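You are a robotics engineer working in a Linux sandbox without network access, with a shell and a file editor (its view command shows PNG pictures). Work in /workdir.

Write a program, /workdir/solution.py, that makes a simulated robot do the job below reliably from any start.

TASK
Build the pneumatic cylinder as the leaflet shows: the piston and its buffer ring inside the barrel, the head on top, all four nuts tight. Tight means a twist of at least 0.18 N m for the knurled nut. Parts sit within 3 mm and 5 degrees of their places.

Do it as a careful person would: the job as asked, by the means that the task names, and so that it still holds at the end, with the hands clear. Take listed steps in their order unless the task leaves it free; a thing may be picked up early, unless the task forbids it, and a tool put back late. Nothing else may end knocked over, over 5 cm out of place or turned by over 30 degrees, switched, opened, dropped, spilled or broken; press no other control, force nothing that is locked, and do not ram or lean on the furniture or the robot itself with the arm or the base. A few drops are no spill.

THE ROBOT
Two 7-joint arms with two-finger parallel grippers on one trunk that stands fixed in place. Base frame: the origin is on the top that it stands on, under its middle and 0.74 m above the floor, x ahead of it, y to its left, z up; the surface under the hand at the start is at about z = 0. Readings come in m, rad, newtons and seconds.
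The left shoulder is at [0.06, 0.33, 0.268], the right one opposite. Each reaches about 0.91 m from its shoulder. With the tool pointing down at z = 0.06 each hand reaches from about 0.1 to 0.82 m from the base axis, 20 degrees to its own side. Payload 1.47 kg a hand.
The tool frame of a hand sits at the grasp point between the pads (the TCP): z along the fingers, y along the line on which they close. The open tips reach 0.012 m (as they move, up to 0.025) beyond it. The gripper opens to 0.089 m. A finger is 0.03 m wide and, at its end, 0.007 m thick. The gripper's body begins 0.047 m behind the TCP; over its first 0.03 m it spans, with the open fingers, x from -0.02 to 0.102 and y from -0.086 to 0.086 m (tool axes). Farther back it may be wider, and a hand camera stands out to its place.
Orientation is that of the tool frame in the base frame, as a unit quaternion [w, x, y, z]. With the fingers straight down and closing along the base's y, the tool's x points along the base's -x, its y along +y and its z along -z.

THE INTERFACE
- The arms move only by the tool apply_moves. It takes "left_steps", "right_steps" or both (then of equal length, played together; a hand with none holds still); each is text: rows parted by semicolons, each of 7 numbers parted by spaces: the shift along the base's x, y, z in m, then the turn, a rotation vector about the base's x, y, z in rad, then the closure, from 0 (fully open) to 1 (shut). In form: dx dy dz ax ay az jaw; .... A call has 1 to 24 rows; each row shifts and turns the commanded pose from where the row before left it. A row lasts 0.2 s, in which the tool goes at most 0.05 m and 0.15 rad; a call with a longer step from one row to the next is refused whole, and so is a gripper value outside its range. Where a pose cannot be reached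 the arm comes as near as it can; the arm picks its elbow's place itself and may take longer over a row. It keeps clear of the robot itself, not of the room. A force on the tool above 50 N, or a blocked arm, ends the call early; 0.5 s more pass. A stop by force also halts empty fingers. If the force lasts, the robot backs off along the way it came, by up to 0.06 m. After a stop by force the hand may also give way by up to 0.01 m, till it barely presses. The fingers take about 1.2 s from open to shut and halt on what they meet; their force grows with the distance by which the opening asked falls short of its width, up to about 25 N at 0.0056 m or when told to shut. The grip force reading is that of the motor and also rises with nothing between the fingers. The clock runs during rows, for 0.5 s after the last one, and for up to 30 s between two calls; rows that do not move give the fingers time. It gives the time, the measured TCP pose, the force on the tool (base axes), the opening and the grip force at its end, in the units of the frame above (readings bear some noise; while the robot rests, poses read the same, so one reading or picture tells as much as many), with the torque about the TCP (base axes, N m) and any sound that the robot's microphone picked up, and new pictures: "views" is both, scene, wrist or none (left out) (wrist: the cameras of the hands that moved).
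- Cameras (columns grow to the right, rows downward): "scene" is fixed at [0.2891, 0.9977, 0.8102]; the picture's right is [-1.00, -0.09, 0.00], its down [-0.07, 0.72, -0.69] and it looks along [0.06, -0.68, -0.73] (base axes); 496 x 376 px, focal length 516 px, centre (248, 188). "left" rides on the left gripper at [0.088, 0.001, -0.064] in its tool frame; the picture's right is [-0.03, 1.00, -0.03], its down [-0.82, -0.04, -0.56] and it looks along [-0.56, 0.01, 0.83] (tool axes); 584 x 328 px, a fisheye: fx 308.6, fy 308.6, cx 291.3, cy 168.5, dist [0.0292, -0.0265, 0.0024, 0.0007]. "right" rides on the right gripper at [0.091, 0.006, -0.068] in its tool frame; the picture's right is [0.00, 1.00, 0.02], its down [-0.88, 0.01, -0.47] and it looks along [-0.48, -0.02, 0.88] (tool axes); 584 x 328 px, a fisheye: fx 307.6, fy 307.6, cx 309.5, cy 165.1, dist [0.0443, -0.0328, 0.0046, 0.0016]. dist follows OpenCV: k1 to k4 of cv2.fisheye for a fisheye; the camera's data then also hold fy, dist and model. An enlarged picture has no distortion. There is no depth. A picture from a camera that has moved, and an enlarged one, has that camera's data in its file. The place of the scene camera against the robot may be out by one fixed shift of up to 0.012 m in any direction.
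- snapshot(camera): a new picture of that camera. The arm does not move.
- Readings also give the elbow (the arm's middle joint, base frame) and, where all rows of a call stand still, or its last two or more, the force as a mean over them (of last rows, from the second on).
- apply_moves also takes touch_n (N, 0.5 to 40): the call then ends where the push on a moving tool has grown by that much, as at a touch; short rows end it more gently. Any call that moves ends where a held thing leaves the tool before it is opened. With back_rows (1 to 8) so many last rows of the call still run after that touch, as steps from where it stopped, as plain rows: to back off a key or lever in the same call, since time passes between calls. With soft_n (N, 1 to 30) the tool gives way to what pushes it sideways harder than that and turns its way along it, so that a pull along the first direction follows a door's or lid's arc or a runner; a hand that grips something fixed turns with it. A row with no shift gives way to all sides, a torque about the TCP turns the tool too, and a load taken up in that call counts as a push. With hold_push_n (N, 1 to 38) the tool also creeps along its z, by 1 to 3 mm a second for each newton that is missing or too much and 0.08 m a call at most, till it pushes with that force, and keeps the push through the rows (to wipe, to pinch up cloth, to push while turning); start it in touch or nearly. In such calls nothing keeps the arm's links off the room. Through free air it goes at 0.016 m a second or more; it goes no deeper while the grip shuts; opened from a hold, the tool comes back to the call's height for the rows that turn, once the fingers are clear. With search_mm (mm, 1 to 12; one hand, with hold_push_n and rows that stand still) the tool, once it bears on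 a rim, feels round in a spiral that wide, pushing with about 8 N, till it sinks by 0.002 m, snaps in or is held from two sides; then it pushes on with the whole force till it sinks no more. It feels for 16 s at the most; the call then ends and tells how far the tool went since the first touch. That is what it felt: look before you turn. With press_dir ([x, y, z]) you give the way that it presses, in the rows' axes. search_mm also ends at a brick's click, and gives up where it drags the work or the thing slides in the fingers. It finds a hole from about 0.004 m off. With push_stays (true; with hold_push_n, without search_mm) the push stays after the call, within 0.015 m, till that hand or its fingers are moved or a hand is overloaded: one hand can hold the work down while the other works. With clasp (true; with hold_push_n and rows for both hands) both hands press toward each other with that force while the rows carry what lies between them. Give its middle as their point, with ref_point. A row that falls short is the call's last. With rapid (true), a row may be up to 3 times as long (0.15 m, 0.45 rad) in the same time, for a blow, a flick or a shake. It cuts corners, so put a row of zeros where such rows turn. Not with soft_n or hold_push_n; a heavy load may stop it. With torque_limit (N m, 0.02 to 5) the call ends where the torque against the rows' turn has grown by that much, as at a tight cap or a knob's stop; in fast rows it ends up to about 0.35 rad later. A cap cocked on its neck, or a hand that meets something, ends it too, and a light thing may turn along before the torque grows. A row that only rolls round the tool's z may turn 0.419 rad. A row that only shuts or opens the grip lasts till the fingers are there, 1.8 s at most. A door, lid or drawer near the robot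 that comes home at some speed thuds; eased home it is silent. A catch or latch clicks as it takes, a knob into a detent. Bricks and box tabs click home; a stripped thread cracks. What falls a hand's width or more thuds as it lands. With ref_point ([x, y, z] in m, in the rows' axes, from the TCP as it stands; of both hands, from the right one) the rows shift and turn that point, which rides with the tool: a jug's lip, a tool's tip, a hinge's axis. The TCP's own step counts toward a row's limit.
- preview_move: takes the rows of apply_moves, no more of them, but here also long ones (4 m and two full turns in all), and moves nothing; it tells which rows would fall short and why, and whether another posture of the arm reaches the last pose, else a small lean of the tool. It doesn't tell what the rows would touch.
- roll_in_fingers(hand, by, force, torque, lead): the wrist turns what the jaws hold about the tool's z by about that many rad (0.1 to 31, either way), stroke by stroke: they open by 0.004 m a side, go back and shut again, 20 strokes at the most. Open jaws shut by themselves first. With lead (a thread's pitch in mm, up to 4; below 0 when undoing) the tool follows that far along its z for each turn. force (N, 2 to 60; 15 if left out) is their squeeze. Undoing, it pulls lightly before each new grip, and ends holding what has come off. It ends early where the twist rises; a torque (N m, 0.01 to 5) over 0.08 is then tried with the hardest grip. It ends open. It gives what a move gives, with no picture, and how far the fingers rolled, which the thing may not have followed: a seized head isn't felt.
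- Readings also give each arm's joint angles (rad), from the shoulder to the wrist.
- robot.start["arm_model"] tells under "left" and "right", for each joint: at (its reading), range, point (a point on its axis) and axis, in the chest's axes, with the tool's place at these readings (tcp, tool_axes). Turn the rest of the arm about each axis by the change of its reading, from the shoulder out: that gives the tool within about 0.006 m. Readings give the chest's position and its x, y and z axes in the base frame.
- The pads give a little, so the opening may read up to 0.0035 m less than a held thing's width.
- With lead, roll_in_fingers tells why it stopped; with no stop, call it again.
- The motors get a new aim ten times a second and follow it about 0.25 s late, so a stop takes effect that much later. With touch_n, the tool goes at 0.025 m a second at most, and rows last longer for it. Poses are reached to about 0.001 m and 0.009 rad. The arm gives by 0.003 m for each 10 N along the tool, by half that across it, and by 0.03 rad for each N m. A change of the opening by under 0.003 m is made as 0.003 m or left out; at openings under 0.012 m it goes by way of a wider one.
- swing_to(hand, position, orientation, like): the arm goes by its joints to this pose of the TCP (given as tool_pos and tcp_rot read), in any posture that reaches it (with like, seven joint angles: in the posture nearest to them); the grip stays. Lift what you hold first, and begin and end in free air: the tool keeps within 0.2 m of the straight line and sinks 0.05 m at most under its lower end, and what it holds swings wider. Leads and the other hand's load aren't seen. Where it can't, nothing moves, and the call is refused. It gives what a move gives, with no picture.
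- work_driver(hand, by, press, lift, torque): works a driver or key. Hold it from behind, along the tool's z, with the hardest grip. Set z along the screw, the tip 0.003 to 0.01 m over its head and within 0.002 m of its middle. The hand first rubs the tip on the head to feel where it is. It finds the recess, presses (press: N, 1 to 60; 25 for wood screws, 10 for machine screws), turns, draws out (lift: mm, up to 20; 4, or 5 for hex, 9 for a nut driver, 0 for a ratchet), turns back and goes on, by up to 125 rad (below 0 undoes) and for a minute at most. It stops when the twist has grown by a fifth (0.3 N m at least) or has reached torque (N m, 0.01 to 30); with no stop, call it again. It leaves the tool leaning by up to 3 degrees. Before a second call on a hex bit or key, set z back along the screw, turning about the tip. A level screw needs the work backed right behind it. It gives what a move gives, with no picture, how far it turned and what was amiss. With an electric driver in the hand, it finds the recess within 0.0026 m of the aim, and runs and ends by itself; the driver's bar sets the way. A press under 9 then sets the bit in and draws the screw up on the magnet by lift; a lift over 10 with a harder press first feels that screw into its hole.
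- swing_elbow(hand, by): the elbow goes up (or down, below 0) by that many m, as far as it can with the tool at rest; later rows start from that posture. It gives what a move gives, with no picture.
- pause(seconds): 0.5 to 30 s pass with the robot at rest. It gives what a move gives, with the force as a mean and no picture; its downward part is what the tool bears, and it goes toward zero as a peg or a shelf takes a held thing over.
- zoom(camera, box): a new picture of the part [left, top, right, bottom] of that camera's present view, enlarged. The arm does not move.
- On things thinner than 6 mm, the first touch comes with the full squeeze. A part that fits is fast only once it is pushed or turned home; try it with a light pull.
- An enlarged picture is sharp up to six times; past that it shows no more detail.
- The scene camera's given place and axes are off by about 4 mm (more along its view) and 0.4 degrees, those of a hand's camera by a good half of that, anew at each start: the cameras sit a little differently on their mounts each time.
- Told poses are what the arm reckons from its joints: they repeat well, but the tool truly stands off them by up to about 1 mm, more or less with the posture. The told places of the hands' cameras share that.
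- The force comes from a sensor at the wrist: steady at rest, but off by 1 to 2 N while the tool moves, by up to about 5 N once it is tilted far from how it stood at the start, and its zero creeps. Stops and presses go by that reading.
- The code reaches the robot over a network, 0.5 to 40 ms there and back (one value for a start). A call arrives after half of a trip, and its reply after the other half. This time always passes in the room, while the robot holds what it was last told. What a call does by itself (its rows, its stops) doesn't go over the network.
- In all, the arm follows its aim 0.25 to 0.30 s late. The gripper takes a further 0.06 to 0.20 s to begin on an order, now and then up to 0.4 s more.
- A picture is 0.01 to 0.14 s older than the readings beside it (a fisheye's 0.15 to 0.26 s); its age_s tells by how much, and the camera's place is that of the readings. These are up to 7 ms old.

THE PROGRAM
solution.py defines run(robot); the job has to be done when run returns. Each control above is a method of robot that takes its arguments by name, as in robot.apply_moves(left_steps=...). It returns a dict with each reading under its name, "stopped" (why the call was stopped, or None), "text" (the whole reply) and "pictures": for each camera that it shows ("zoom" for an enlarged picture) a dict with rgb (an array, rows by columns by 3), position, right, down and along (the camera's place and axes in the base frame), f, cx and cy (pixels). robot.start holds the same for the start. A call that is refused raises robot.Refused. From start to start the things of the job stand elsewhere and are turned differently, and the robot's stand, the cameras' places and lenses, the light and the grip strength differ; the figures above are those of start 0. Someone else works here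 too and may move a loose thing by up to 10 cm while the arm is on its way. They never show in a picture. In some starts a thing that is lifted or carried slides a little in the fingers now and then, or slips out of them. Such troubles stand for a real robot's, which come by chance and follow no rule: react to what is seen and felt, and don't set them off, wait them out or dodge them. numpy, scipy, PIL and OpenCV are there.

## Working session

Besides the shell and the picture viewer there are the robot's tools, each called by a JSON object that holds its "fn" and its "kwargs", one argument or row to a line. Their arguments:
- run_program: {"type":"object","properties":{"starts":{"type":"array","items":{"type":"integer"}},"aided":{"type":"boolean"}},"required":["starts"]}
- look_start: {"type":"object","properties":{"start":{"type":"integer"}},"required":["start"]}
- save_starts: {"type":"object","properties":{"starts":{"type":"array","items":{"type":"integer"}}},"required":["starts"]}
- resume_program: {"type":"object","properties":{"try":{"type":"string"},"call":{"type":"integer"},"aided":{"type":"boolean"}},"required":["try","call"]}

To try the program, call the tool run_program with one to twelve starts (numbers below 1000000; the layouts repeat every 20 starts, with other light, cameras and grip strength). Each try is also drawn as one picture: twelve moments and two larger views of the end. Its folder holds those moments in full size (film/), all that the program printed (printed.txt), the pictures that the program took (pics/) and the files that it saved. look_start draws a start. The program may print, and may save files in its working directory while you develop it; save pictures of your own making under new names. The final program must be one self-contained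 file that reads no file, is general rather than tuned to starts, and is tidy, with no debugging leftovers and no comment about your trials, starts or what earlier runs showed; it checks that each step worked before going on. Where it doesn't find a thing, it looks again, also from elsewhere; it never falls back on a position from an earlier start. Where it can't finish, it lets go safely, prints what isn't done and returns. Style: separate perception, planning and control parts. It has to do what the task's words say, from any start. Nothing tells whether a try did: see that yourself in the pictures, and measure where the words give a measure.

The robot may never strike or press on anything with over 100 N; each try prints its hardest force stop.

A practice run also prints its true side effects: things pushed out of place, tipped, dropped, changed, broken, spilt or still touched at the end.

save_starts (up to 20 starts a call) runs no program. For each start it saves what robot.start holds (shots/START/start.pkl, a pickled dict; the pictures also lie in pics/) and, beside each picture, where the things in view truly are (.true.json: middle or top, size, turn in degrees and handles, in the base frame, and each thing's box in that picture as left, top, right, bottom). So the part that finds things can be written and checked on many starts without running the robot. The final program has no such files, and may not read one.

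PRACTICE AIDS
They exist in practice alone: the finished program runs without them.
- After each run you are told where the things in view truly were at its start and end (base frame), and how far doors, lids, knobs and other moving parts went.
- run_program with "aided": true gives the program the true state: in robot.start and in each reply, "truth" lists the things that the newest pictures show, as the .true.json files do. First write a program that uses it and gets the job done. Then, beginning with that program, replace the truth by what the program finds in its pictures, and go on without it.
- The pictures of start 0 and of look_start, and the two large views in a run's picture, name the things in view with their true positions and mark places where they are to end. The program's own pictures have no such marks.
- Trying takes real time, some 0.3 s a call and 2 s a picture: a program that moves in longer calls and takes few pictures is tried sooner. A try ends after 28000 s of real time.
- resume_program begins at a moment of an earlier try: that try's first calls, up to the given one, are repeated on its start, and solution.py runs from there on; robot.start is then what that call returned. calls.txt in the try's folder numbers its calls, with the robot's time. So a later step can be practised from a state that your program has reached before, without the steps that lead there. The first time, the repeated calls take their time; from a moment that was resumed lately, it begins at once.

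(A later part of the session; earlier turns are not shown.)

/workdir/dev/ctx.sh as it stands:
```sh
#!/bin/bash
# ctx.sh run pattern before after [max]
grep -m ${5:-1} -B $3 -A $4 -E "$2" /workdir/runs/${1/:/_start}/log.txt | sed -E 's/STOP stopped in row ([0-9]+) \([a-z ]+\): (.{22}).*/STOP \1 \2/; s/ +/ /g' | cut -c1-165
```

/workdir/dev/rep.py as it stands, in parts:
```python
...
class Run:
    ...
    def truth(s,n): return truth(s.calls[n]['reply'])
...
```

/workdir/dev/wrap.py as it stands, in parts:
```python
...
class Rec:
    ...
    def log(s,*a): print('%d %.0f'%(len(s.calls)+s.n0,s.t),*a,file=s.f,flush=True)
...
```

```bash
cd /workdir; for s in 1 2 8 11 12 13; do echo "== $s"; grep -n "MISHAP" runs/023_start$s/log.txt | cut -c1-200; done; dev/ctx.sh 023:11 "MISHAP the head" 14 3 2
```

```text
== 1
128:130 191 MISHAP the fingers missed the nut
== 2
62:58 96 MISHAP the barrel is not where it was
125:119 178 MISHAP the ring did not go down onto its seat
440:427 791 MISHAP a nut does not come tight
== 8
93:94 156 MISHAP the piston did not go down onto its seat
== 11
137:136 220 MISHAP the head did not go down onto its seat
149:147 228 MISHAP the head did not go down onto its seat
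214:212 365 MISHAP the nut slipped out of the fingers
232:228 384 MISHAP the nut slipped out of the fingers
== 12
167:167 289 MISHAP the base is not where it was
325:326 498 MISHAP the left arm finds no way back
378:378 498 MISHAP the left arm finds no way back
== 13
118:116 172 MISHAP the ring did not go down onto its seat
206:204 336 MISHAP the base is not where it was
366:355 646 MISHAP a nut does not come tight
422:411 738 MISHAP a nut does not come tight
477:466 827 MISHAP a nut does not come tight
122 201 mv l 24 d -11.5 490.8 -98.9 -> 252.5 401.5 84.0 h-1.132 p-0.002 j7 -1.34 F 0.1 -0.1 0.2 T 0.0 g 47.3 
122 201 approach the head: left cost 1.32 pitch 0.00
123 201 confirm head[252.3 401.4 -2.5 y10.6 t0.0] moved 0.4 -0.4 0.6 score 0.90
126 202 mv l 1 d 0.0 0.0 0.0 -> 252.5 401.5 83.9 h-1.124 p-0.003 j7 -1.33 F 0.1 -0.3 0.2 T 0.0 g 47.3 
127 205 mv l 12 d 0.0 0.0 -42.1 touch_n=5 -> 252.0 401.8 41.6 h-1.122 p-0.002 j7 -1.28 F 0.3 -0.1 0.2 T 0.0 g 47.3 
128 206 mv l 1 d 0.0 0.0 0.0 -> 252.1 401.8 41.7 h-1.122 p-0.002 j7 -1.28 F -0.1 -0.2 0.3 T 0.0 g 27.6 
129 207 mv l 2 d 0.0 0.0 15.0 -> 252.5 401.9 56.8 h-1.122 p-0.002 j7 -1.28 F 0.4 -0.4 -2.2 T -0.01 g 27.6 
131 214 mv l 24 d 48.2 -403.5 114.5 -> 300.7 -1.5 171.2 h-0.551 p-0.002 j7 0.33 F 0.2 -0.1 -2.2 T -0.01 g 27.6 
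132 216 mv l 9 d -36.8 -87.6 27.4 -> 264.4 -89.3 198.4 h-0.431 p-0.003 j7 0.69 F 0.3 -0.2 -1.9 T -0.01 g 27.6 
132 216 approach the base: left cost 0.07 pitch -0.00
133 216 locate_held head slid [ 0.3 -0. -0.8] turn [ 0. -0. -0.] q 0.72
134 216 confirm base[264.7 -89.6 -2.3 y-39.3 t0.0] moved 0.3 -0.2 0.0 score 0.70
135 217 mv l 1 d 0.0 0.0 -8.5 -> 264.6 -89.5 189.4 h-0.423 p-0.003 j7 0.71 F 0.3 -0.4 -1.8 T 0.0 g 27.6 
136 220 mv l 17 d 0.0 0.0 -61.8 touch_n=4 -> 263.8 -89.5 149.5 h-0.423 p-0.003 j7 0.74 F 0.4 -0.5 -1.7 T 0.0 g 27.6 STOP 10 the force on the tool 
136 220 MISHAP the head did not go down onto its seat
136 220 > recover
137 221 mv l 3 d 0.0 0.0 49.2 -> 263.9 -88.6 199.2 h-0.423 p-0.003 j7 0.70 F 0.1 -0.3 -2.0 T 0.0 g 27.6 
139 221 > fit 3
141 223 mv l 6 d 0.0 -0.6 -1.3 -> 263.9 -89.8 197.5 h-0.423 p-0.003 j7 0.70 F 0.3 -0.1 -1.9 T -0.01 g 27.6 
141 223 approach the base: left cost 0.00 pitch -0.00
142 223 locate_held head slid [-0.3 0.1 -0.3] turn [ 0. -0.2 0.1] q 0.71
143 223 confirm base[264.6 -89.6 -2.2 y-39.1 t0.0] moved -0.0 -0.0 0.1 score 0.67
144 224 mv l 1 d 0.0 0.0 -7.8 -> 263.8 -90.1 189.6 h-0.415 p0.006 j7 0.72 F 0.1 -0.4 -1.5 T 0.0 g 27.6 
145 225 mv l 1 d 0.0 0.9 0.0 -> 264.3 -88.3 190.0 h-0.415 p0.006 j7 0.72 F 0.1 -0.6 -2.0 T 0.0 g 27.6 
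146 226 mv l 1 d 0.0 -0.9 0.0 -> 264.0 -90.0 189.8 h-0.415 p0.006 j7 0.72 F 0.3 -0.5 -1.8 T 0.0 g 27.6 
147 228 mv l 18 d 0.0 0.0 -62.4 touch_n=4 -> 263.9 -90.1 150.0 h-0.415 p0.006 j7 0.76 F 0.1 -0.6 -2.0 T 0.0 g 27.6 STOP 11 the force on the tool 
147 228 MISHAP the head did not go down onto its seat
147 228 > recover
148 230 mv l 3 d 0.0 0.0 47.9 -> 264.2 -89.5 198.4 h-0.415 p0.006 j7 0.72 F 0.4 -0.4 -2.1 T -0.01 g 27.6 
150 230 > fit 3
```

```bash
cd /workdir; sed -n 150,240p runs/023_start11/log.txt | sed -E 's/STOP stopped in row ([0-9]+) \([a-z ]+\): (.{22}).*/STOP \1 \2/; s/ +/ /g' | cut -c1-165; cd dev; export OMP_NUM_THREADS=1; python -c "
from rep import *
r=Run('023:11')
for n in (133,134,142,143,153,154):
    if r.calls[n]['pics']:
        T=r.truth(n)
        print(n,[(t['name'][-8:],t.get('centre'),t.get('yaw')) for k in T for t in T[k] if k in ('head','base','piston','barrel')])
print(r.calls[134]['reply']['truth'][0])
"
```

```text
147 228 > recover
148 230 mv l 3 d 0.0 0.0 47.9 -> 264.2 -89.5 198.4 h-0.415 p0.006 j7 0.72 F 0.4 -0.4 -2.1 T -0.01 g 27.6 
150 230 > fit 3
152 232 mv l 6 d -0.1 0.3 -0.7 -> 264.2 -89.5 197.4 h-0.423 p0.004 j7 0.71 F 0.3 -0.4 -2.1 T 0.0 g 27.6 
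152 232 approach the base: left cost 0.00 pitch 0.00
153 232 locate_held head slid [-0.2 0.2 -0.1] turn [-0.2 -0.2 0.2] q 0.72
154 232 confirm base[264.6 -90.2 -2.2 y-38.7 t0.0] moved -0.0 -0.6 0.1 score 0.68
155 233 mv l 1 d 0.0 0.0 -7.7 -> 264.0 -89.0 188.8 h-0.407 p0.004 j7 0.73 F 0.0 -0.2 -1.9 T 0.0 g 27.6 
156 234 mv l 1 d 0.0 -0.8 0.0 -> 263.7 -90.0 189.9 h-0.407 p0.004 j7 0.73 F 0.3 -0.5 -1.9 T 0.0 g 27.6 
157 238 mv l 18 d 0.0 0.0 -62.5 touch_n=4 -> 264.1 -90.2 130.7 h-0.405 p0.004 j7 0.79 F 0.1 -0.8 -2.2 T 0.0 g 27.6 STOP 18 the force on the tool 
158 240 mv l 10 d 0.0 0.0 -11.3 touch_n=28 -> 264.1 -91.4 130.1 h-0.409 p0.004 j7 0.79 F -5.0 8.4 20.3 T -0.04 g 27.6 
159 242 mv l 1 d 0.0 0.0 0.0 -> 264.2 -91.2 130.1 h-0.405 p0.004 j7 0.80 F 0.0 -0.4 0.1 T 0.01 g 34.3 
160 244 mv l 4 d 0.0 0.0 67.6 -> 263.8 -89.7 187.2 h-0.405 p0.004 j7 0.74 F 0.0 -0.4 -0.1 T 0.0 g 34.3 
161 244 confirm base[264.9 -91.2 -2.7 y-38.3 t0.0] moved 0.3 -1.0 -0.6 score 0.85
161 244 > fit 4
162 247 mv l 1 d 0.0 0.0 0.0 -> 263.8 -89.7 187.0 h-0.405 p0.004 j7 0.74 F -0.2 -0.4 0.1 T 0.0 g 44.5 
164 252 mv l 21 d -89.3 104.7 -109.0 -> 173.8 15.0 78.4 h-2.093 p-0.000 j7 -0.98 F 0.2 -0.4 0.1 T 0.0 g 44.5 
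164 252 approach the nut: left cost 0.22 pitch 0.00
165 252 confirm nut[173.7 15.6 -2.4 y0.2 t0.0] moved -0.9 0.6 -0.1 score 0.86
168 255 mv l 12 d 0.0 0.0 -42.6 touch_n=5 -> 174.6 15.1 35.7 h-2.093 p-0.000 j7 -0.89 F 0.2 -0.5 -0.2 T 0.0 g 44.5 
169 257 mv l 1 d 0.0 0.0 0.0 -> 174.6 15.1 35.6 h-2.097 p0.001 j7 -0.90 F 0.2 -0.2 -0.1 T 0.0 g 25.5 
170 258 mv l 2 d 0.0 0.0 15.0 -> 174.8 15.0 51.1 h-2.097 p0.001 j7 -0.94 F 0.1 -0.4 -0.3 T 0.0 g 25.5 
172 264 mv l 24 d 114.4 -98.2 140.0 -> 288.8 -83.8 190.7 h0.654 p-0.005 j7 1.74 F 0.0 -0.4 -0.2 T 0.0 g 25.5 
173 266 mv l 5 d 14.7 -3.5 1.0 -> 303.5 -87.1 191.5 h0.900 p-0.005 j7 1.98 F 0.1 -0.3 -0.5 T 0.0 g 25.5 
173 266 approach the base: left cost -0.26 pitch 0.00
174 266 locate_held nut slid [-0.4 0. 0. ] turn [ 0. -0. -0.] q 0.80
175 266 confirm base[264.9 -90.6 -2.7 y-38.7 t0.0] moved 0.0 0.6 0.0 score 0.80
176 266 mv l 1 d 0.0 1.2 -7.4 -> 303.4 -85.9 184.4 h0.900 p0.003 j7 1.99 F 0.2 -0.4 -0.2 T 0.0 g 25.5 
177 269 mv l 14 d 0.0 0.0 -45.1 touch_n=4 -> 303.4 -85.8 148.9 h0.902 p0.003 j7 2.02 F 0.1 -0.4 0.7 T 0.01 g 25.5 STOP 9 the force on the tool 
178 272 mv l 10 d 0.0 0.0 0.0 torque_limit=0.12 -> 303.6 -85.4 148.3 h-3.094 p0.002 j7 -1.87 F 0.6 -1.1 -2.9 T 0.0 g 25.5 
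179 272 mv l 1 d 0.0 0.0 0.0 -> 303.6 -85.9 148.8 h-3.094 p0.002 j7 -1.87 F 0.1 -0.4 0.2 T -0.01 g 32.8 
180 274 mv l 3 d 0.0 0.0 43.3 -> 303.2 -86.4 192.1 h-3.094 p0.002 j7 -1.94 F 0.3 -0.6 0.2 T -0.01 g 32.8 
181 274 confirm base[264.1 -90.4 -2.6 y-38.5 t0.0] moved -0.8 0.3 0.1 score 0.86
181 274 > run_down 4
181 274 > screw 36.0 0.12 4
183 280 mv l 24 d -0.0 0.3 -5.2 -> 303.1 -85.7 186.7 h-0.263 p0.003 j7 0.84 F 0.2 -0.3 0.4 T 0.0 g 32.8 
184 283 mv l 12 d -0.0 0.2 0.0 -> 303.6 -85.6 186.9 h1.028 p0.003 j7 2.13 F 0.2 -0.3 -0.2 T 0.0 g 32.8 
184 283 approach the nut: left cost 1.09 pitch 0.00
185 283 confirm base[265.0 -90.1 -2.5 y-38.3 t0.0] moved 0.9 0.3 0.1 score 0.75
186 284 mv l 1 d 0.0 0.0 -17.9 -> 303.0 -86.2 169.1 h1.028 p0.003 j7 2.15 F 0.0 -0.3 0.3 T 0.0 g 32.8 
187 285 mv l 1 d 1.0 0.7 0.0 -> 304.4 -85.0 168.8 h1.028 p0.002 j7 2.14 F -0.1 -0.2 0.2 T 0.0 g 32.8 
188 287 mv l 8 d 0.0 0.0 -21.8 touch_n=4 -> 304.0 -84.9 147.7 h1.028 p0.003 j7 2.16 F 0.1 -0.5 0.1 T 0.0 g 32.8 
189 288 mv l 1 d 0.0 0.0 0.0 -> 303.9 -84.9 147.7 h1.028 p0.003 j7 2.16 F -0.4 0.1 0.5 T 0.02 g 26.0 
190 291 mv l 10 d 0.0 0.0 0.0 torque_limit=0.12 -> 303.4 -84.5 147.1 h-3.124 p0.004 j7 -1.76 F -2.5 0.8 0.0 T 0.0 g 26.0 
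191 297 mv l 23 d 0.0 0.0 0.0 torque_limit=0.12 -> 304.8 -84.5 146.8 h-3.118 p0.006 j7 -1.75 F 0.8 1.1 -0.1 T -0.02 g 26.0 
192 304 mv l 23 d 0.0 0.0 0.0 torque_limit=0.12 -> 304.8 -84.5 146.8 h-3.118 p0.006 j7 -1.76 F 0.8 1.9 0.0 T -0.02 g 26.0 
193 311 mv l 23 d 0.0 0.0 0.0 torque_limit=0.12 -> 304.3 -84.6 146.8 h-3.114 p0.004 j7 -1.77 F 0.8 -0.4 0.2 T 0.0 g 26.5 
194 318 mv l 22 d 0.0 0.0 0.0 torque_limit=0.12 -> 304.0 -84.7 146.8 h-3.116 p0.000 j7 -1.78 F -0.4 -0.9 0.0 T 0.02 g 26.5 
195 325 mv l 22 d 0.0 0.0 0.0 torque_limit=0.12 -> 304.1 -84.6 146.5 h-3.118 p-0.000 j7 -1.79 F 0.8 -0.4 0.1 T 0.02 g 26.5 
196 331 mv l 23 d 0.0 0.0 0.0 torque_limit=0.12 -> 304.8 -84.8 147.8 h-3.122 p-0.002 j7 -1.81 F 1.3 -0.8 0.1 T 0.0 g 26.5 
197 338 mv l 23 d 0.0 0.0 0.0 torque_limit=0.12 -> 304.4 -84.8 147.9 h-3.116 p-0.000 j7 -1.81 F 0.5 0.8 0.1 T 0.01 g 26.8 
198 344 mv l 22 d 0.0 0.0 0.0 torque_limit=0.12 -> 304.3 -84.9 147.6 h-3.116 p0.004 j7 -1.81 F 1.0 -0.6 0.2 T -0.02 g 26.5 
199 346 mv l 1 d 0.0 0.0 0.0 -> 304.2 -85.1 147.7 h-3.118 p0.004 j7 -1.81 F 0.0 -0.5 0.2 T 0.0 g 33.5 
200 347 mv l 3 d 0.0 0.0 39.2 -> 303.7 -84.4 186.6 h-3.118 p0.004 j7 -1.88 F 0.1 -0.4 0.0 T 0.0 g 33.5 
200 347 > fit 5
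201 349 mv l 1 d 0.0 0.0 0.0 -> 303.8 -84.4 186.4 h-3.118 p0.004 j7 -1.88 F 0.1 -0.4 0.1 T 0.0 g 44.5 
203 354 mv l 16 d -27.5 246.9 -109.9 -> 276.6 162.1 76.5 h-2.356 p-0.001 j7 -2.17 F 0.1 -0.2 0.2 T 0.0 g 44.7 
203 354 approach the nut: left cost 0.31 pitch 0.00
204 354 confirm nut[274.5 158.4 -3.1 y-0.1 t0.0] moved -1.8 -4.0 0.7 score 0.85
207 355 mv l 1 d -2.1 -3.7 0.0 -> 274.1 157.9 76.6 h-2.356 p-0.002 j7 -2.16 F 0.1 0.1 0.1 T -0.01 g 44.5 
208 358 mv l 12 d 0.0 0.0 -41.5 touch_n=5 -> 274.5 157.8 35.3 h-2.356 p-0.000 j7 -2.13 F 0.0 -0.2 0.1 T 0.01 g 44.5 
209 359 mv l 1 d 0.0 0.0 0.0 -> 274.5 157.8 35.3 h-2.356 p-0.000 j7 -2.13 F 0.1 -0.3 0.2 T 0.01 g 26.5 
210 360 mv l 2 d 0.0 0.0 15.0 -> 274.3 157.7 50.0 h-2.356 p-0.000 j7 -2.14 F 0.2 -0.3 -0.3 T 0.0 g 26.5 
212 365 mv l 24 d -12.0 -184.3 125.2 -> 266.7 35.6 109.9 h-0.448 p-0.002 j7 -0.16 F 0.3 -0.4 0.2 T -0.01 g 0.0 STOP 17 the held thing left th
212 365 MISHAP the nut slipped out of the fingers
212 365 > recover
213 366 mv l 1 d 0.0 0.0 0.0 -> 266.7 35.5 109.9 h-0.448 p-0.002 j7 -0.16 F 0.2 -0.2 -0.1 T 0.0 g 8.1 
214 367 mv l 1 d 0.0 0.0 0.0 -> 266.7 35.5 109.9 h-0.448 p-0.002 j7 -0.16 F 0.3 -0.4 0.2 T 0.0 g 8.1 
216 367 recognise nut[124.8 505.7 10.1 y151.5 t89.8] score 0.67
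216 367 recognise nut[316.5 14.3 22.2 y180.0 t179.6] score 0.86
216 367 recognise nut[193.3 280.9 -3.1 y0.0 t0.0] score 0.63
216 367 recognise nut[-142.5 -236.8 9.9 y-25.1 t90.2] score 0.34
216 367 > fit 5
217 370 mv l 1 d 0.0 0.0 0.0 -> 266.7 35.5 109.8 h-0.448 p-0.002 j7 -0.16 F 0.2 -0.2 0.2 T -0.01 g 44.7 
219 375 mv l 22 d -6.7 206.8 -33.8 -> 260.0 242.6 76.0 h-2.092 p-0.002 j7 -1.97 F 0.0 0.0 0.2 T 0.0 g 44.7 
219 375 approach the nut: left cost 0.63 pitch 0.00
220 375 confirm nut[261.9 238.7 -3.5 y0.2 t0.0] moved 1.9 -3.7 0.7 score 0.88
223 376 mv l 1 d 1.9 -3.9 0.0 -> 261.5 239.2 75.8 h-2.092 p-0.002 j7 -1.96 F -0.1 -0.1 0.1 T 0.0 g 44.7 
224 379 mv l 12 d 0.0 0.0 -41.1 touch_n=5 -> 261.5 238.9 35.5 h-2.092 p-0.002 j7 -1.96 F 0.4 -0.2 0.2 T 0.0 g 44.7 
225 381 mv l 1 d 0.0 0.0 0.0 -> 261.4 239.0 35.3 h-2.092 p-0.002 j7 -1.96 F 0.2 -0.1 0.2 T 0.01 g 26.5 
226 382 mv l 2 d 0.0 0.0 15.0 -> 261.3 239.0 50.2 h-2.090 p-0.002 j7 -1.96 F 0.2 -0.1 -0.2 T 0.0 g 26.5 
228 384 mv l 24 d 6.8 -275.6 127.9 -> 289.6 173.5 50.3 h-1.418 p-0.001 j7 -1.17 F 0.1 0.1 0.1 T 0.0 g 0.0 STOP 8 the held thing left th
228 384 MISHAP the nut slipped out of the fingers
228 384 > recover
229 386 mv l 1 d 0.0 0.0 0.0 -> 289.6 173.6 50.3 h-1.418 p-0.001 j7 -1.18 F 0.1 0.0 0.2 T 0.0 g 8.1 
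230 387 mv l 3 d 0.0 0.0 25.7 -> 289.7 174.0 75.7 h-1.418 p-0.001 j7 -1.19 F -0.1 -0.1 -0.1 T 0.0 g 8.1 
232 387 recognise nut[300.0 22.1 4.8 y19.0 t70.5] score 0.42
232 387 recognise nut[299.2 221.3 10.2 y-32.6 t90.0] score 0.61
232 387 recognise nut[253.9 -122.1 22.4 y180.0 t179.9] score 0.26
232 387 recognise nut[218.9 -20.8 22.3 y-180.0 t180.0] score 0.16
232 387 > fit 5
133 [('der base', [0.271, -0.082, 0.055], 140.0), ('r barrel', [0.264, -0.089, 0.057], -160.0), ('piston', [0.264, -0.09, 0.08], 15.0), ('der head', [0.265, -0.089, 0.171], -130.0)]
134 [('der base', [0.271, -0.082, 0.055], 140.0), ('r barrel', [0.264, -0.089, 0.057], -160.0), ('piston', [0.264, -0.09, 0.08], 15.0), ('der head', [0.265, -0.089, 0.171], -130.0)]
142 [('der base', [0.271, -0.082, 0.055], 140.0), ('r barrel', [0.264, -0.09, 0.057], -159.0), ('piston', [0.264, -0.09, 0.08], 15.0), ('der head', [0.264, -0.09, 0.17], -130.0)]
143 [('der base', [0.271, -0.082, 0.055], 140.0), ('r barrel', [0.264, -0.09, 0.057], -159.0), ('piston', [0.264, -0.09, 0.08], 15.0), ('der head', [0.265, -0.09, 0.17], -130.0)]
153 [('der base', [0.271, -0.082, 0.055], 141.0), ('r barrel', [0.265, -0.09, 0.057], -159.0), ('piston', [0.264, -0.091, 0.08], 16.0), ('der head', [0.265, -0.09, 0.17], -130.0)]
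154 [('der base', [0.271, -0.082, 0.055], 141.0), ('r barrel', [0.265, -0.09, 0.057], -159.0), ('piston', [0.264, -0.091, 0.08], 16.0), ('der head', [0.265, -0.09, 0.17], -130.0)]
{'name': 'cylinder base', 'centre': [0.271, -0.082, 0.055], 'size': [0.119, 0.093, 0.114], 'yaw': 140.0, 'tilt': 0, 'foot_top_z': [-0.002, 0.113]}
```

```bash
cd /workdir; grep -l "left the tool" runs/*/log.txt; grep -h -B4 "left the tool" runs/016_start9/log.txt runs/018_start4/log.txt runs/017_start9/log.txt | cut -c1-260; cat runs/023_start11/printed.txt | tail -20; grep -h "locate_held" runs/02[23]*/log.txt | awk '{s=$0; gsub(/[\[\]]/," ",s); n=split(s,a," "); if ((a[6]^2+a[7]^2+a[8]^2)>4) print}'
```

```text
runs/016_start9/log.txt
runs/018_start4/log.txt
runs/023_start11/log.txt
89 150    mv r 16 d 0.0 0.0 -58.9 touch_n=5 -> 188.9 -55.8 96.3 h-0.522 p-0.001 j7 1.78 F 0.0 0.2 0.4 T 0.01 g 29.9  
90 152    mv r 1 d 0.0 0.0 0.0 -> 188.8 -56.0 96.1 h-0.526 p-0.001 j7 1.78 F 0.0 0.0 0.3 T 0.02 g 12.5  
91 153    mv r 2 d -0.4 0.2 0.1 -> 188.8 -56.0 96.1 h-0.526 p-0.001 j7 1.78 F 0.0 -0.2 0.4 T 0.01 g 12.5  
92 154    mv r 2 d 0.0 0.0 15.0 -> 188.5 -56.0 111.0 h-0.526 p-0.001 j7 1.80 F 0.2 0.1 -2.3 T 0.0 g 12.5  
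94 157    mv r 15 d 6.2 162.2 121.6 -> 194.3 106.8 231.6 h0.016 p-0.004 j7 1.27 F 0.4 0.4 0.4 T 0.0 g 0.0 STOP stopped in row 13 (right hand): the held thing left the tool; the commanded pose is now the measured one  NOTE heard: thud
--
43 72    mv r 3 d -20.4 -25.7 20.9 -> 135.9 -195.9 113.9 h0.900 p-0.002 j7 0.67 F -0.1 -0.1 -5.5 T 0.0 g 59.2  
44 74    mv r 2 d 0.0 0.0 15.0 -> 136.6 -195.4 129.4 h0.900 p0.000 j7 0.68 F 0.0 -0.2 -5.3 T 0.0 g 59.2  
44 74 > set_down
45 74   locate_held base slid [-5.3  0.1  1. ] turn [-0.  -1.8  0.2] q 0.53
47 83    mv r 18 d 83.4 180.4 6.5 -> 220.5 -15.7 135.0 h0.008 p-0.002 j7 1.47 F 0.1 0.1 -0.3 T 0.0 g 21.6 STOP stopped in row 18 (right hand): the held thing left the tool; the commanded pose is now the measured one 
Trying again: the head did not go down onto its seat.
Trying again: the head did not go down onto its seat.
Trying again: the nut slipped out of the fingers.
Trying again: the nut slipped out of the fingers.
Not finished: it failed too often.
45 72   locate_held base slid [ 9.8 -0.1 -0.1] turn [ 0.   3.5 -0.5] q 0.81
45 71   locate_held base slid [-7.7 -0.2 -0.7] turn [-0.  -1.8 -0.2] q 0.61
51 89   locate_held base slid [-8.4 -0.1  0.6] turn [-0.  -3.6 -0. ] q 0.68
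244 402   locate_held nut slid [-0.8  1.8  0.5] turn [-0.3  7.   7. ] q 0.90
46 70   locate_held base slid [-9.  -0.5 -0.9] turn [ 0.1 -2.6  0.2] q 0.61
50 88   locate_held base slid [-9.8  0.4  1.5] turn [-0.2 -4.4 -0.1] q 0.67
```

View /workdir/runs/023_start11/film.png

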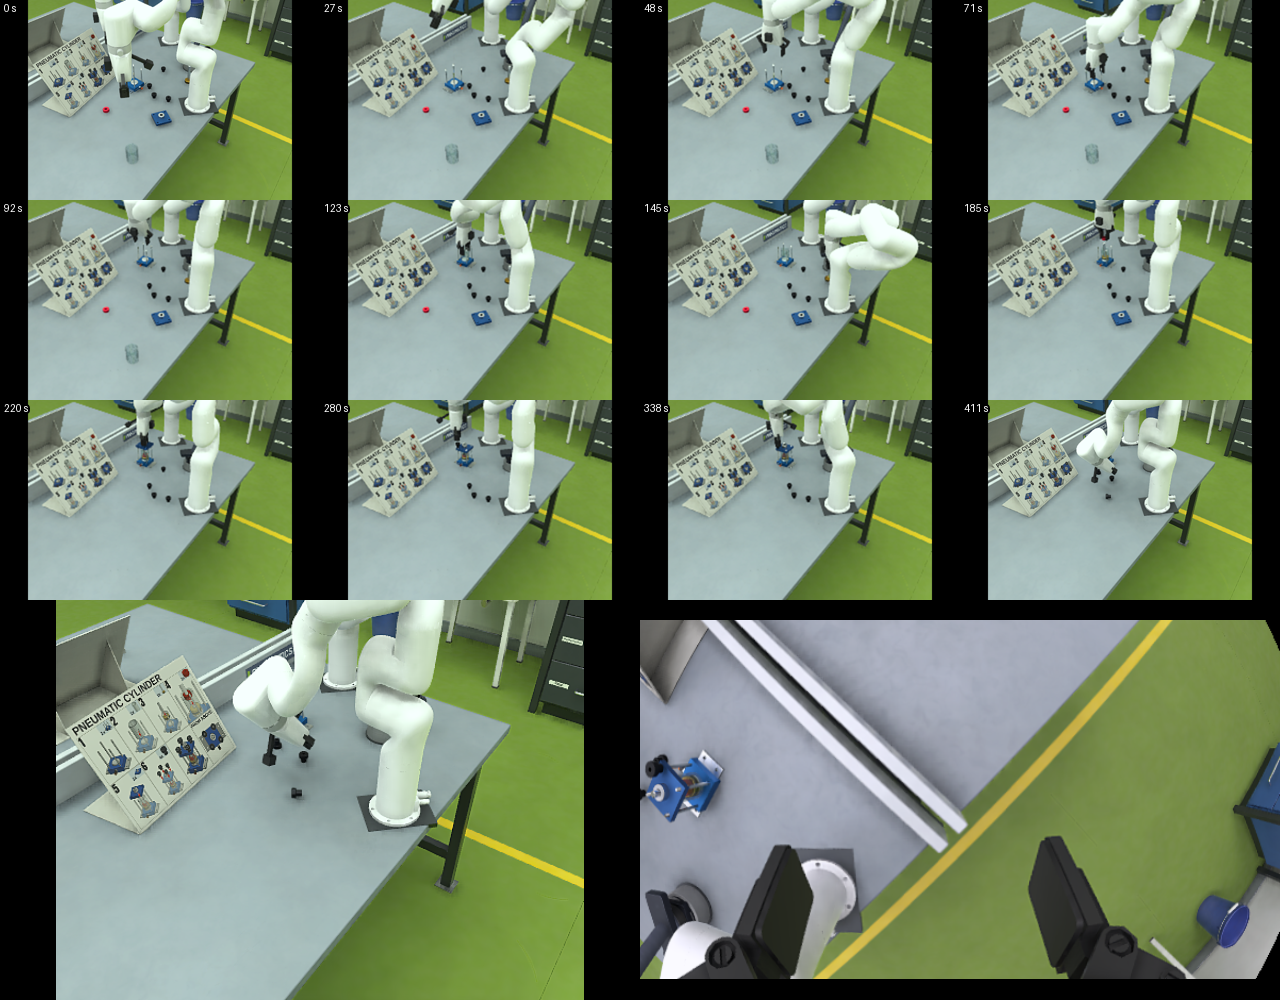

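```bash
cd /workdir; sed -n 241,275p runs/023_start11/log.txt | sed -E 's/STOP stopped in row ([0-9]+) \([a-z ]+\): (.{22}).*/STOP \1 \2/; s/ +/ /g' | cut -c1-165; echo; dev/ctx.sh 023:12 "MISHAP the base" 12 6; echo;  dev/ctx.sh 023:12 "MISHAP the left" 40 2 | grep -v PREVIEW
```

```text
233 390 mv l 1 d 0.0 0.0 0.0 -> 289.5 173.8 76.6 h-1.418 p-0.001 j7 -1.19 F 0.0 -0.1 -0.1 T 0.0 g 44.7 
235 395 mv l 21 d -94.2 108.3 -0.7 -> 196.3 281.7 75.3 h-0.001 p-0.601 j7 -0.17 F -0.3 -0.1 0.3 T 0.0 g 44.7 
235 395 approach the nut: left cost 3.36 pitch -0.60
236 395 confirm nut[193.7 277.1 -3.4 y0.1 t0.0] moved 1.7 -4.9 1.0 score 0.81
239 396 mv l 1 d 0.7 -4.5 0.0 -> 196.3 276.9 75.1 h0.001 p-0.601 j7 -0.16 F 0.0 -0.1 0.0 T 0.0 g 44.7 
240 397 mv l 1 d 0.7 0.0 0.0 -> 197.5 276.8 75.1 h0.001 p-0.601 j7 -0.16 F -0.2 -0.1 0.2 T 0.0 g 44.7 
241 399 mv l 11 d 0.0 0.0 -38.9 touch_n=5 -> 197.5 276.7 36.5 h0.001 p-0.601 j7 -0.08 F -0.1 -0.4 0.1 T -0.02 g 44.7 
242 401 mv l 1 d 0.0 0.0 0.0 -> 197.5 276.7 36.4 h0.001 p-0.601 j7 -0.08 F -0.2 -0.3 0.2 T 0.0 g 26.5 
243 402 mv l 2 d 0.0 0.0 15.0 -> 197.9 276.7 51.2 h0.001 p-0.601 j7 -0.11 F -0.1 -0.2 -0.3 T -0.01 g 26.5 
243 402 > set_down
244 402 locate_held nut slid [-0.8 1.8 0.5] turn [-0.3 7. 7. ] q 0.90
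246 406 mv l 12 d 58.9 -180.0 7.4 -> 256.2 96.9 58.5 h0.698 p-0.724 j7 0.59 F 0.0 -0.1 0.2 T -0.01 g 26.5 
246 406 approach a free place: left cost 0.57 pitch -0.72
247 408 mv l 7 d 0.0 0.0 -18.9 touch_n=5 -> 256.7 97.1 39.4 h0.698 p-0.724 j7 0.62 F -0.1 -0.2 -0.2 T 0.0 g 26.5 
248 409 mv l 5 d 0.0 0.0 -5.8 touch_n=6 -> 256.8 97.4 36.9 h0.698 p-0.724 j7 0.62 F -0.1 -0.1 0.8 T -0.01 g 26.5 STOP 5 the force on the tool 
249 410 mv l 1 d 0.0 0.0 0.0 -> 256.7 97.4 36.8 h0.698 p-0.724 j7 0.62 F -0.3 -0.4 0.4 T -0.01 g 33.3 
250 411 mv l 3 d 0.0 0.0 40.5 -> 256.5 97.7 76.8 h0.701 p-0.719 j7 0.55 F -0.1 -0.5 0.1 T -0.03 g 33.3 
251 411 confirm nut[251.2 92.1 -2.2 y34.8 t0.0] moved 0.7 2.2 0.8 score 0.88
251 411 END cpu 41 real 568

154 273 mv l 1 d 0.0 0.0 0.0 -> 335.0 238.6 185.1 h-2.392 p0.003 j7 -2.10 F 0.2 -0.4 -0.7 T 0.0 g 44.4 
156 279 mv l 23 d -13.6 89.3 -107.8 -> 322.2 328.0 77.3 h-0.267 p0.000 j7 -0.46 F 0.1 -0.3 -0.2 T 0.01 g 44.4 
156 279 approach the nut: left cost 0.45 pitch 0.00
157 279 confirm nut[322.3 328.8 -2.8 y-0.3 t0.0] moved 0.9 0.9 -0.1 score 0.88
160 280 mv l 1 d 0.0 0.8 0.0 -> 322.2 329.2 77.6 h-0.267 p0.002 j7 -0.46 F 0.2 -0.6 -0.4 T 0.01 g 44.4 
161 283 mv l 12 d 0.0 0.0 -42.4 touch_n=5 -> 322.7 329.1 35.0 h-0.267 p0.000 j7 -0.44 F 0.3 -0.5 -0.4 T 0.02 g 44.4 
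162 284 mv l 1 d 0.0 0.0 0.0 -> 322.7 329.1 34.9 h-0.267 p0.000 j7 -0.44 F 0.3 -0.3 -0.2 T 0.02 g 26.2 
163 285 mv l 2 d 0.0 0.0 15.0 -> 322.3 329.1 50.2 h-0.267 p0.002 j7 -0.45 F 0.1 -0.3 -0.8 T 0.01 g 26.2 
165 289 mv l 15 d 35.4 -140.1 139.7 -> 357.9 188.6 189.8 h0.421 p-0.004 j7 0.47 F 0.3 -0.5 -0.9 T 0.01 g 26.2 
165 289 approach the base: left cost -0.19 pitch 0.00
166 289 locate_held nut slid [-0.6 -0.1 0.1] turn [-0. -0. 0.] q 0.87
167 289 confirm base[370.9 222.9 -2.6 y112.7 t0.0] moved -0.4 -2.1 -0.2 score 0.11
167 289 MISHAP the base is not where it was
167 289 > recover
168 291 mv l 2 d 0.0 0.0 0.1 -> 357.8 188.7 189.6 h0.421 p-0.004 j7 0.47 F 0.2 -0.3 -0.9 T 0.01 g 26.2 
170 291 recognise base[298.9 211.3 -2.1 y-0.7 t0.0] score 0.36
170 291 recognise base[242.6 78.9 -2.2 y71.4 t0.0] score 0.03
170 291 > fit 5
170 291 > survey

326 498 MISHAP the left arm finds no way back
326 498 > recover
328 498 > fit 7
```

```bash
cd /workdir; cat > dev/lg.sh <<'E'
#!/bin/bash
# lg.sh run firstcall lastcall
awk -v a=$2 -v b=$3 '$1>=a && $1<=b' /workdir/runs/${1/:/_start}/log.txt | sed -E 's/STOP stopped in row ([0-9]+) \([a-z ]+\): (.{22}).*/STOP \1 \2/; s/ +/ /g' | cut -c1-${4:-165}
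E
chmod +x dev/lg.sh; dev/lg.sh 023:12 141 153; echo; dev/lg.sh 023:12 171 200 | grep -v " mv "; echo; dev/lg.sh 023:12 280 326 260| uniq -f2 | head -24
```

```text
141 212 mv l 8 d 0.0 0.0 -22.6 touch_n=4 -> 335.2 238.4 144.8 h1.755 p-0.001 j7 1.53 F 0.1 -0.5 0.0 T 0.01 g 32.9 
142 213 mv l 1 d 0.0 0.0 0.0 -> 335.3 238.4 144.8 h1.752 p-0.001 j7 1.53 F 0.0 -0.4 0.3 T 0.0 g 25.5 
143 216 mv l 10 d 0.0 0.0 0.0 torque_limit=0.12 -> 335.0 238.2 144.2 h-2.396 p-0.000 j7 -2.11 F -0.6 -1.9 -0.3 T -0.01 g 25.5 
144 222 mv l 23 d 0.0 0.0 0.0 torque_limit=0.12 -> 335.1 238.5 144.0 h-2.392 p0.003 j7 -2.11 F 0.0 0.3 -0.1 T -0.01 g 25.5 
145 230 mv l 23 d 0.0 0.0 1.1 torque_limit=0.12 -> 335.0 238.7 145.6 h-2.399 p0.001 j7 -2.12 F 1.7 -0.8 -2.8 T -0.01 g 25.5 
146 236 mv l 24 d 0.0 0.0 -1.3 torque_limit=0.12 -> 335.1 238.4 145.7 h-2.401 p0.003 j7 -2.12 F -2.7 0.0 1.0 T 0.02 g 25.5 
147 242 mv l 23 d 0.0 0.0 0.0 torque_limit=0.12 -> 335.3 238.1 145.3 h-2.392 p0.001 j7 -2.10 F 1.2 -0.6 -0.6 T -0.02 g 25.5 
148 249 mv l 22 d 0.0 0.0 0.0 torque_limit=0.12 -> 335.1 238.8 145.1 h-2.394 p0.003 j7 -2.11 F -2.2 1.0 0.0 T 0.0 g 25.9 
149 255 mv l 22 d 0.0 0.0 0.0 torque_limit=0.12 -> 335.0 238.7 145.2 h-2.396 p0.002 j7 -2.12 F 1.3 -0.7 0.1 T 0.03 g 25.9 
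150 262 mv l 23 d 0.0 0.0 0.0 torque_limit=0.12 -> 334.9 238.1 145.3 h-2.399 p-0.000 j7 -2.12 F -0.1 -1.7 -0.5 T 0.05 g 25.9 
151 269 mv l 23 d 0.0 0.0 0.0 torque_limit=0.12 -> 335.6 238.3 145.5 h-2.392 p0.003 j7 -2.11 F -1.1 -3.3 1.5 T 0.05 g 26.2 
152 270 mv l 1 d 0.0 0.0 0.0 -> 335.6 238.2 144.7 h-2.392 p0.003 j7 -2.11 F 0.1 -0.4 -0.6 T 0.01 g 33.3 
153 271 mv l 3 d 0.0 0.0 40.5 -> 335.0 238.6 185.1 h-2.392 p0.003 j7 -2.10 F 0.0 -0.5 -0.4 T 0.01 g 33.3 
153 271 > fit 5

182 301 recognise base[303.7 215.2 -2.4 y-9.5 t0.0] score 0.71
186 310 approach the base: left cost -0.32 pitch 0.00
187 310 locate_held nut slid [-0. -0. 0.3] turn [-0. 0. 0.] q 0.84
188 310 confirm base[304.0 215.1 -2.4 y-9.0 t0.0] moved 0.3 -0.1 0.0 score 0.79
194 319 confirm base[304.4 215.9 -2.2 y-10.2 t0.0] moved 0.4 0.8 0.2 score 0.76
194 319 > run_down 5
194 319 > screw 36.0 0.12 5
197 328 approach the nut: left cost 1.19 pitch 0.00
199 329 confirm base[304.0 215.7 -2.5 y-10.1 t0.0] moved -0.5 -0.2 -0.3 score 0.72

280 498 PREVIEW left hand would fall short: row 2, 3, 4, 5, 6, 7 (row 2: joint 1, 5 at its end (1 is at the shoulder); short by 0.002 m and 0.401 rad; another posture of the arm reaches the last pose)
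281 498 PREVIEW left hand would fall short: row 7, 8, 9, 10, 11, 12 (row 7: joint 1, 5 at its end (1 is at the shoulder); short by 0.002 m and 0.541 rad; another posture of the arm reaches the last pose)
282 498 PREVIEW left hand would fall short: row 2, 3, 4, 5, 6, 7, 8, 9, 10, 11, 12, 13, 14, 15, 16, 17 (row 2: joint 1, 5 at its end (1 is at the shoulder); short by 0.002 m and 0.401 rad; another posture of the arm reaches the last pose)
285 498 PREVIEW left hand would fall short: row 2, 3, 4, 5, 6, 7, 8, 9, 10, 11, 12, 13, 14, 15, 16, 17 (row 2: joint 1, 5 at its end (1 is at the shoulder); short by 0.001 m and 0.401 rad; another posture of the arm reaches the last pose)
286 498 PREVIEW left hand would fall short: row 6, 7, 8, 9, 10, 11, 12, 13, 14, 15, 16, 17 (row 6: joint 1, 5 at its end (1 is at the shoulder); short by 0.002 m and 0.279 rad; another posture of the arm reaches the last pose)
287 498 PREVIEW left hand would fall short: row 2, 3, 4, 5, 6, 7, 8, 9, 10, 11, 12, 13, 14, 15 (row 2: joint 1, 5 at its end (1 is at the shoulder); short by 0.002 m and 0.401 rad; another posture of the arm reaches the last pose)
289 498 PREVIEW left hand would fall short: row 2, 3, 4, 5, 6, 7, 8, 9, 10, 11, 12, 13, 14, 15 (row 2: joint 1, 5 at its end (1 is at the shoulder); short by 0.001 m and 0.401 rad; another posture of the arm reaches the last pose)
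291 498 PREVIEW left hand would fall short: row 6, 7, 8, 9, 10, 11, 12, 13, 14, 15 (row 6: joint 1, 5 at its end (1 is at the shoulder); short by 0.002 m and 0.646 rad; another posture of the arm reaches the last pose)
292 498 PREVIEW left hand would fall short: row 2, 3, 4, 5, 6 (row 2: joint 1, 5 at its end (1 is at the shoulder); short by 0.002 m and 0.593 rad; another posture of the arm reaches the last pose)
296 498 PREVIEW left hand would fall short: row 7, 8, 9, 10, 11 (row 7: joint 1, 5 at its end (1 is at the shoulder); short by 0.002 m and 0.279 rad; another posture of the arm reaches the last pose)
297 498 PREVIEW left hand would fall short: row 2, 3, 4, 5, 6 (row 2: joint 1, 5 at its end (1 is at the shoulder); short by 0.001 m and 0.541 rad; another posture of the arm reaches the last pose)
298 498 PREVIEW left hand would fall short: row 2, 3, 4, 5, 6 (row 2: joint 1, 5 at its end (1 is at the shoulder); short by 0.002 m and 0.524 rad; another posture of the arm reaches the last pose)
301 498 PREVIEW left hand would fall short: row 7, 8, 9, 10, 11, 12 (row 7: joint 1, 5 at its end (1 is at the shoulder); short by 0.002 m and 0.244 rad; another posture of the arm reaches the last pose)
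302 498 PREVIEW left hand would fall short: row 2, 3, 4, 5, 6, 7 (row 2: joint 1, 5 at its end (1 is at the shoulder); short by 0.002 m and 0.454 rad; another posture of the arm reaches the last pose)
306 498 PREVIEW left hand would fall short: row 7, 8, 9, 10, 11, 12 (row 7: joint 1, 5 at its end (1 is at the shoulder); short by 0.002 m and 0.192 rad; another posture of the arm reaches the last pose)
307 498 PREVIEW left hand would fall short: row 2, 3, 4, 5, 6, 7 (row 2: joint 1, 5 at its end (1 is at the shoulder); short by 0.001 m and 0.419 rad; another posture of the arm reaches the last pose)
308 498 PREVIEW left hand would fall short: row 2, 3, 4, 5, 6, 7 (row 2: joint 1, 5 at its end (1 is at the shoulder); short by 0.002 m and 0.419 rad; another posture of the arm reaches the last pose)
311 498 PREVIEW left hand would fall short: row 7, 8, 9, 10, 11, 12 (row 7: joint 1, 5 at its end (1 is at the shoulder); short by 0.002 m and 0.384 rad; another posture of the arm reaches the last pose)
312 498 PREVIEW left hand would fall short: row 2, 3, 4, 5 (row 2: joint 1, 5 at its end (1 is at the shoulder); short by 0.002 m and 0.681 rad; another posture of the arm reaches the last pose)
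314 498 PREVIEW left hand would fall short: row 2, 3, 4, 5 (row 2: joint 1, 5 at its end (1 is at the shoulder); short by 0.003 m and 0.681 rad; another posture of the arm reaches the last pose)
315 498 PREVIEW left hand would fall short: row 2, 3, 4, 5 (row 2: joint 1, 5 at its end (1 is at the shoulder); short by 0.001 m and 0.681 rad; another posture of the arm reaches the last pose)
316 498 PREVIEW left hand would fall short: row 7, 8, 9, 10, 11 (row 7: joint 1, 5 at its end (1 is at the shoulder); short by 0.001 m and 0.332 rad; another posture of the arm reaches the last pose)
317 498 PREVIEW left hand would fall short: row 2, 3, 4, 5, 6, 7, 8, 9, 10, 11, 12, 13 (row 2: joint 1, 5 at its end (1 is at the shoulder); short by 0.002 m and 0.401 rad; another posture of the arm reaches the last pose)
318 498 PREVIEW left hand would fall short: row 2, 3, 4, 5, 6, 7, 8, 9, 10, 11, 12, 13 (row 2: joint 1, 5 at its end (1 is at the shoulder); short by 0.001 m and 0.401 rad; another posture of the arm reaches the last pose)
```

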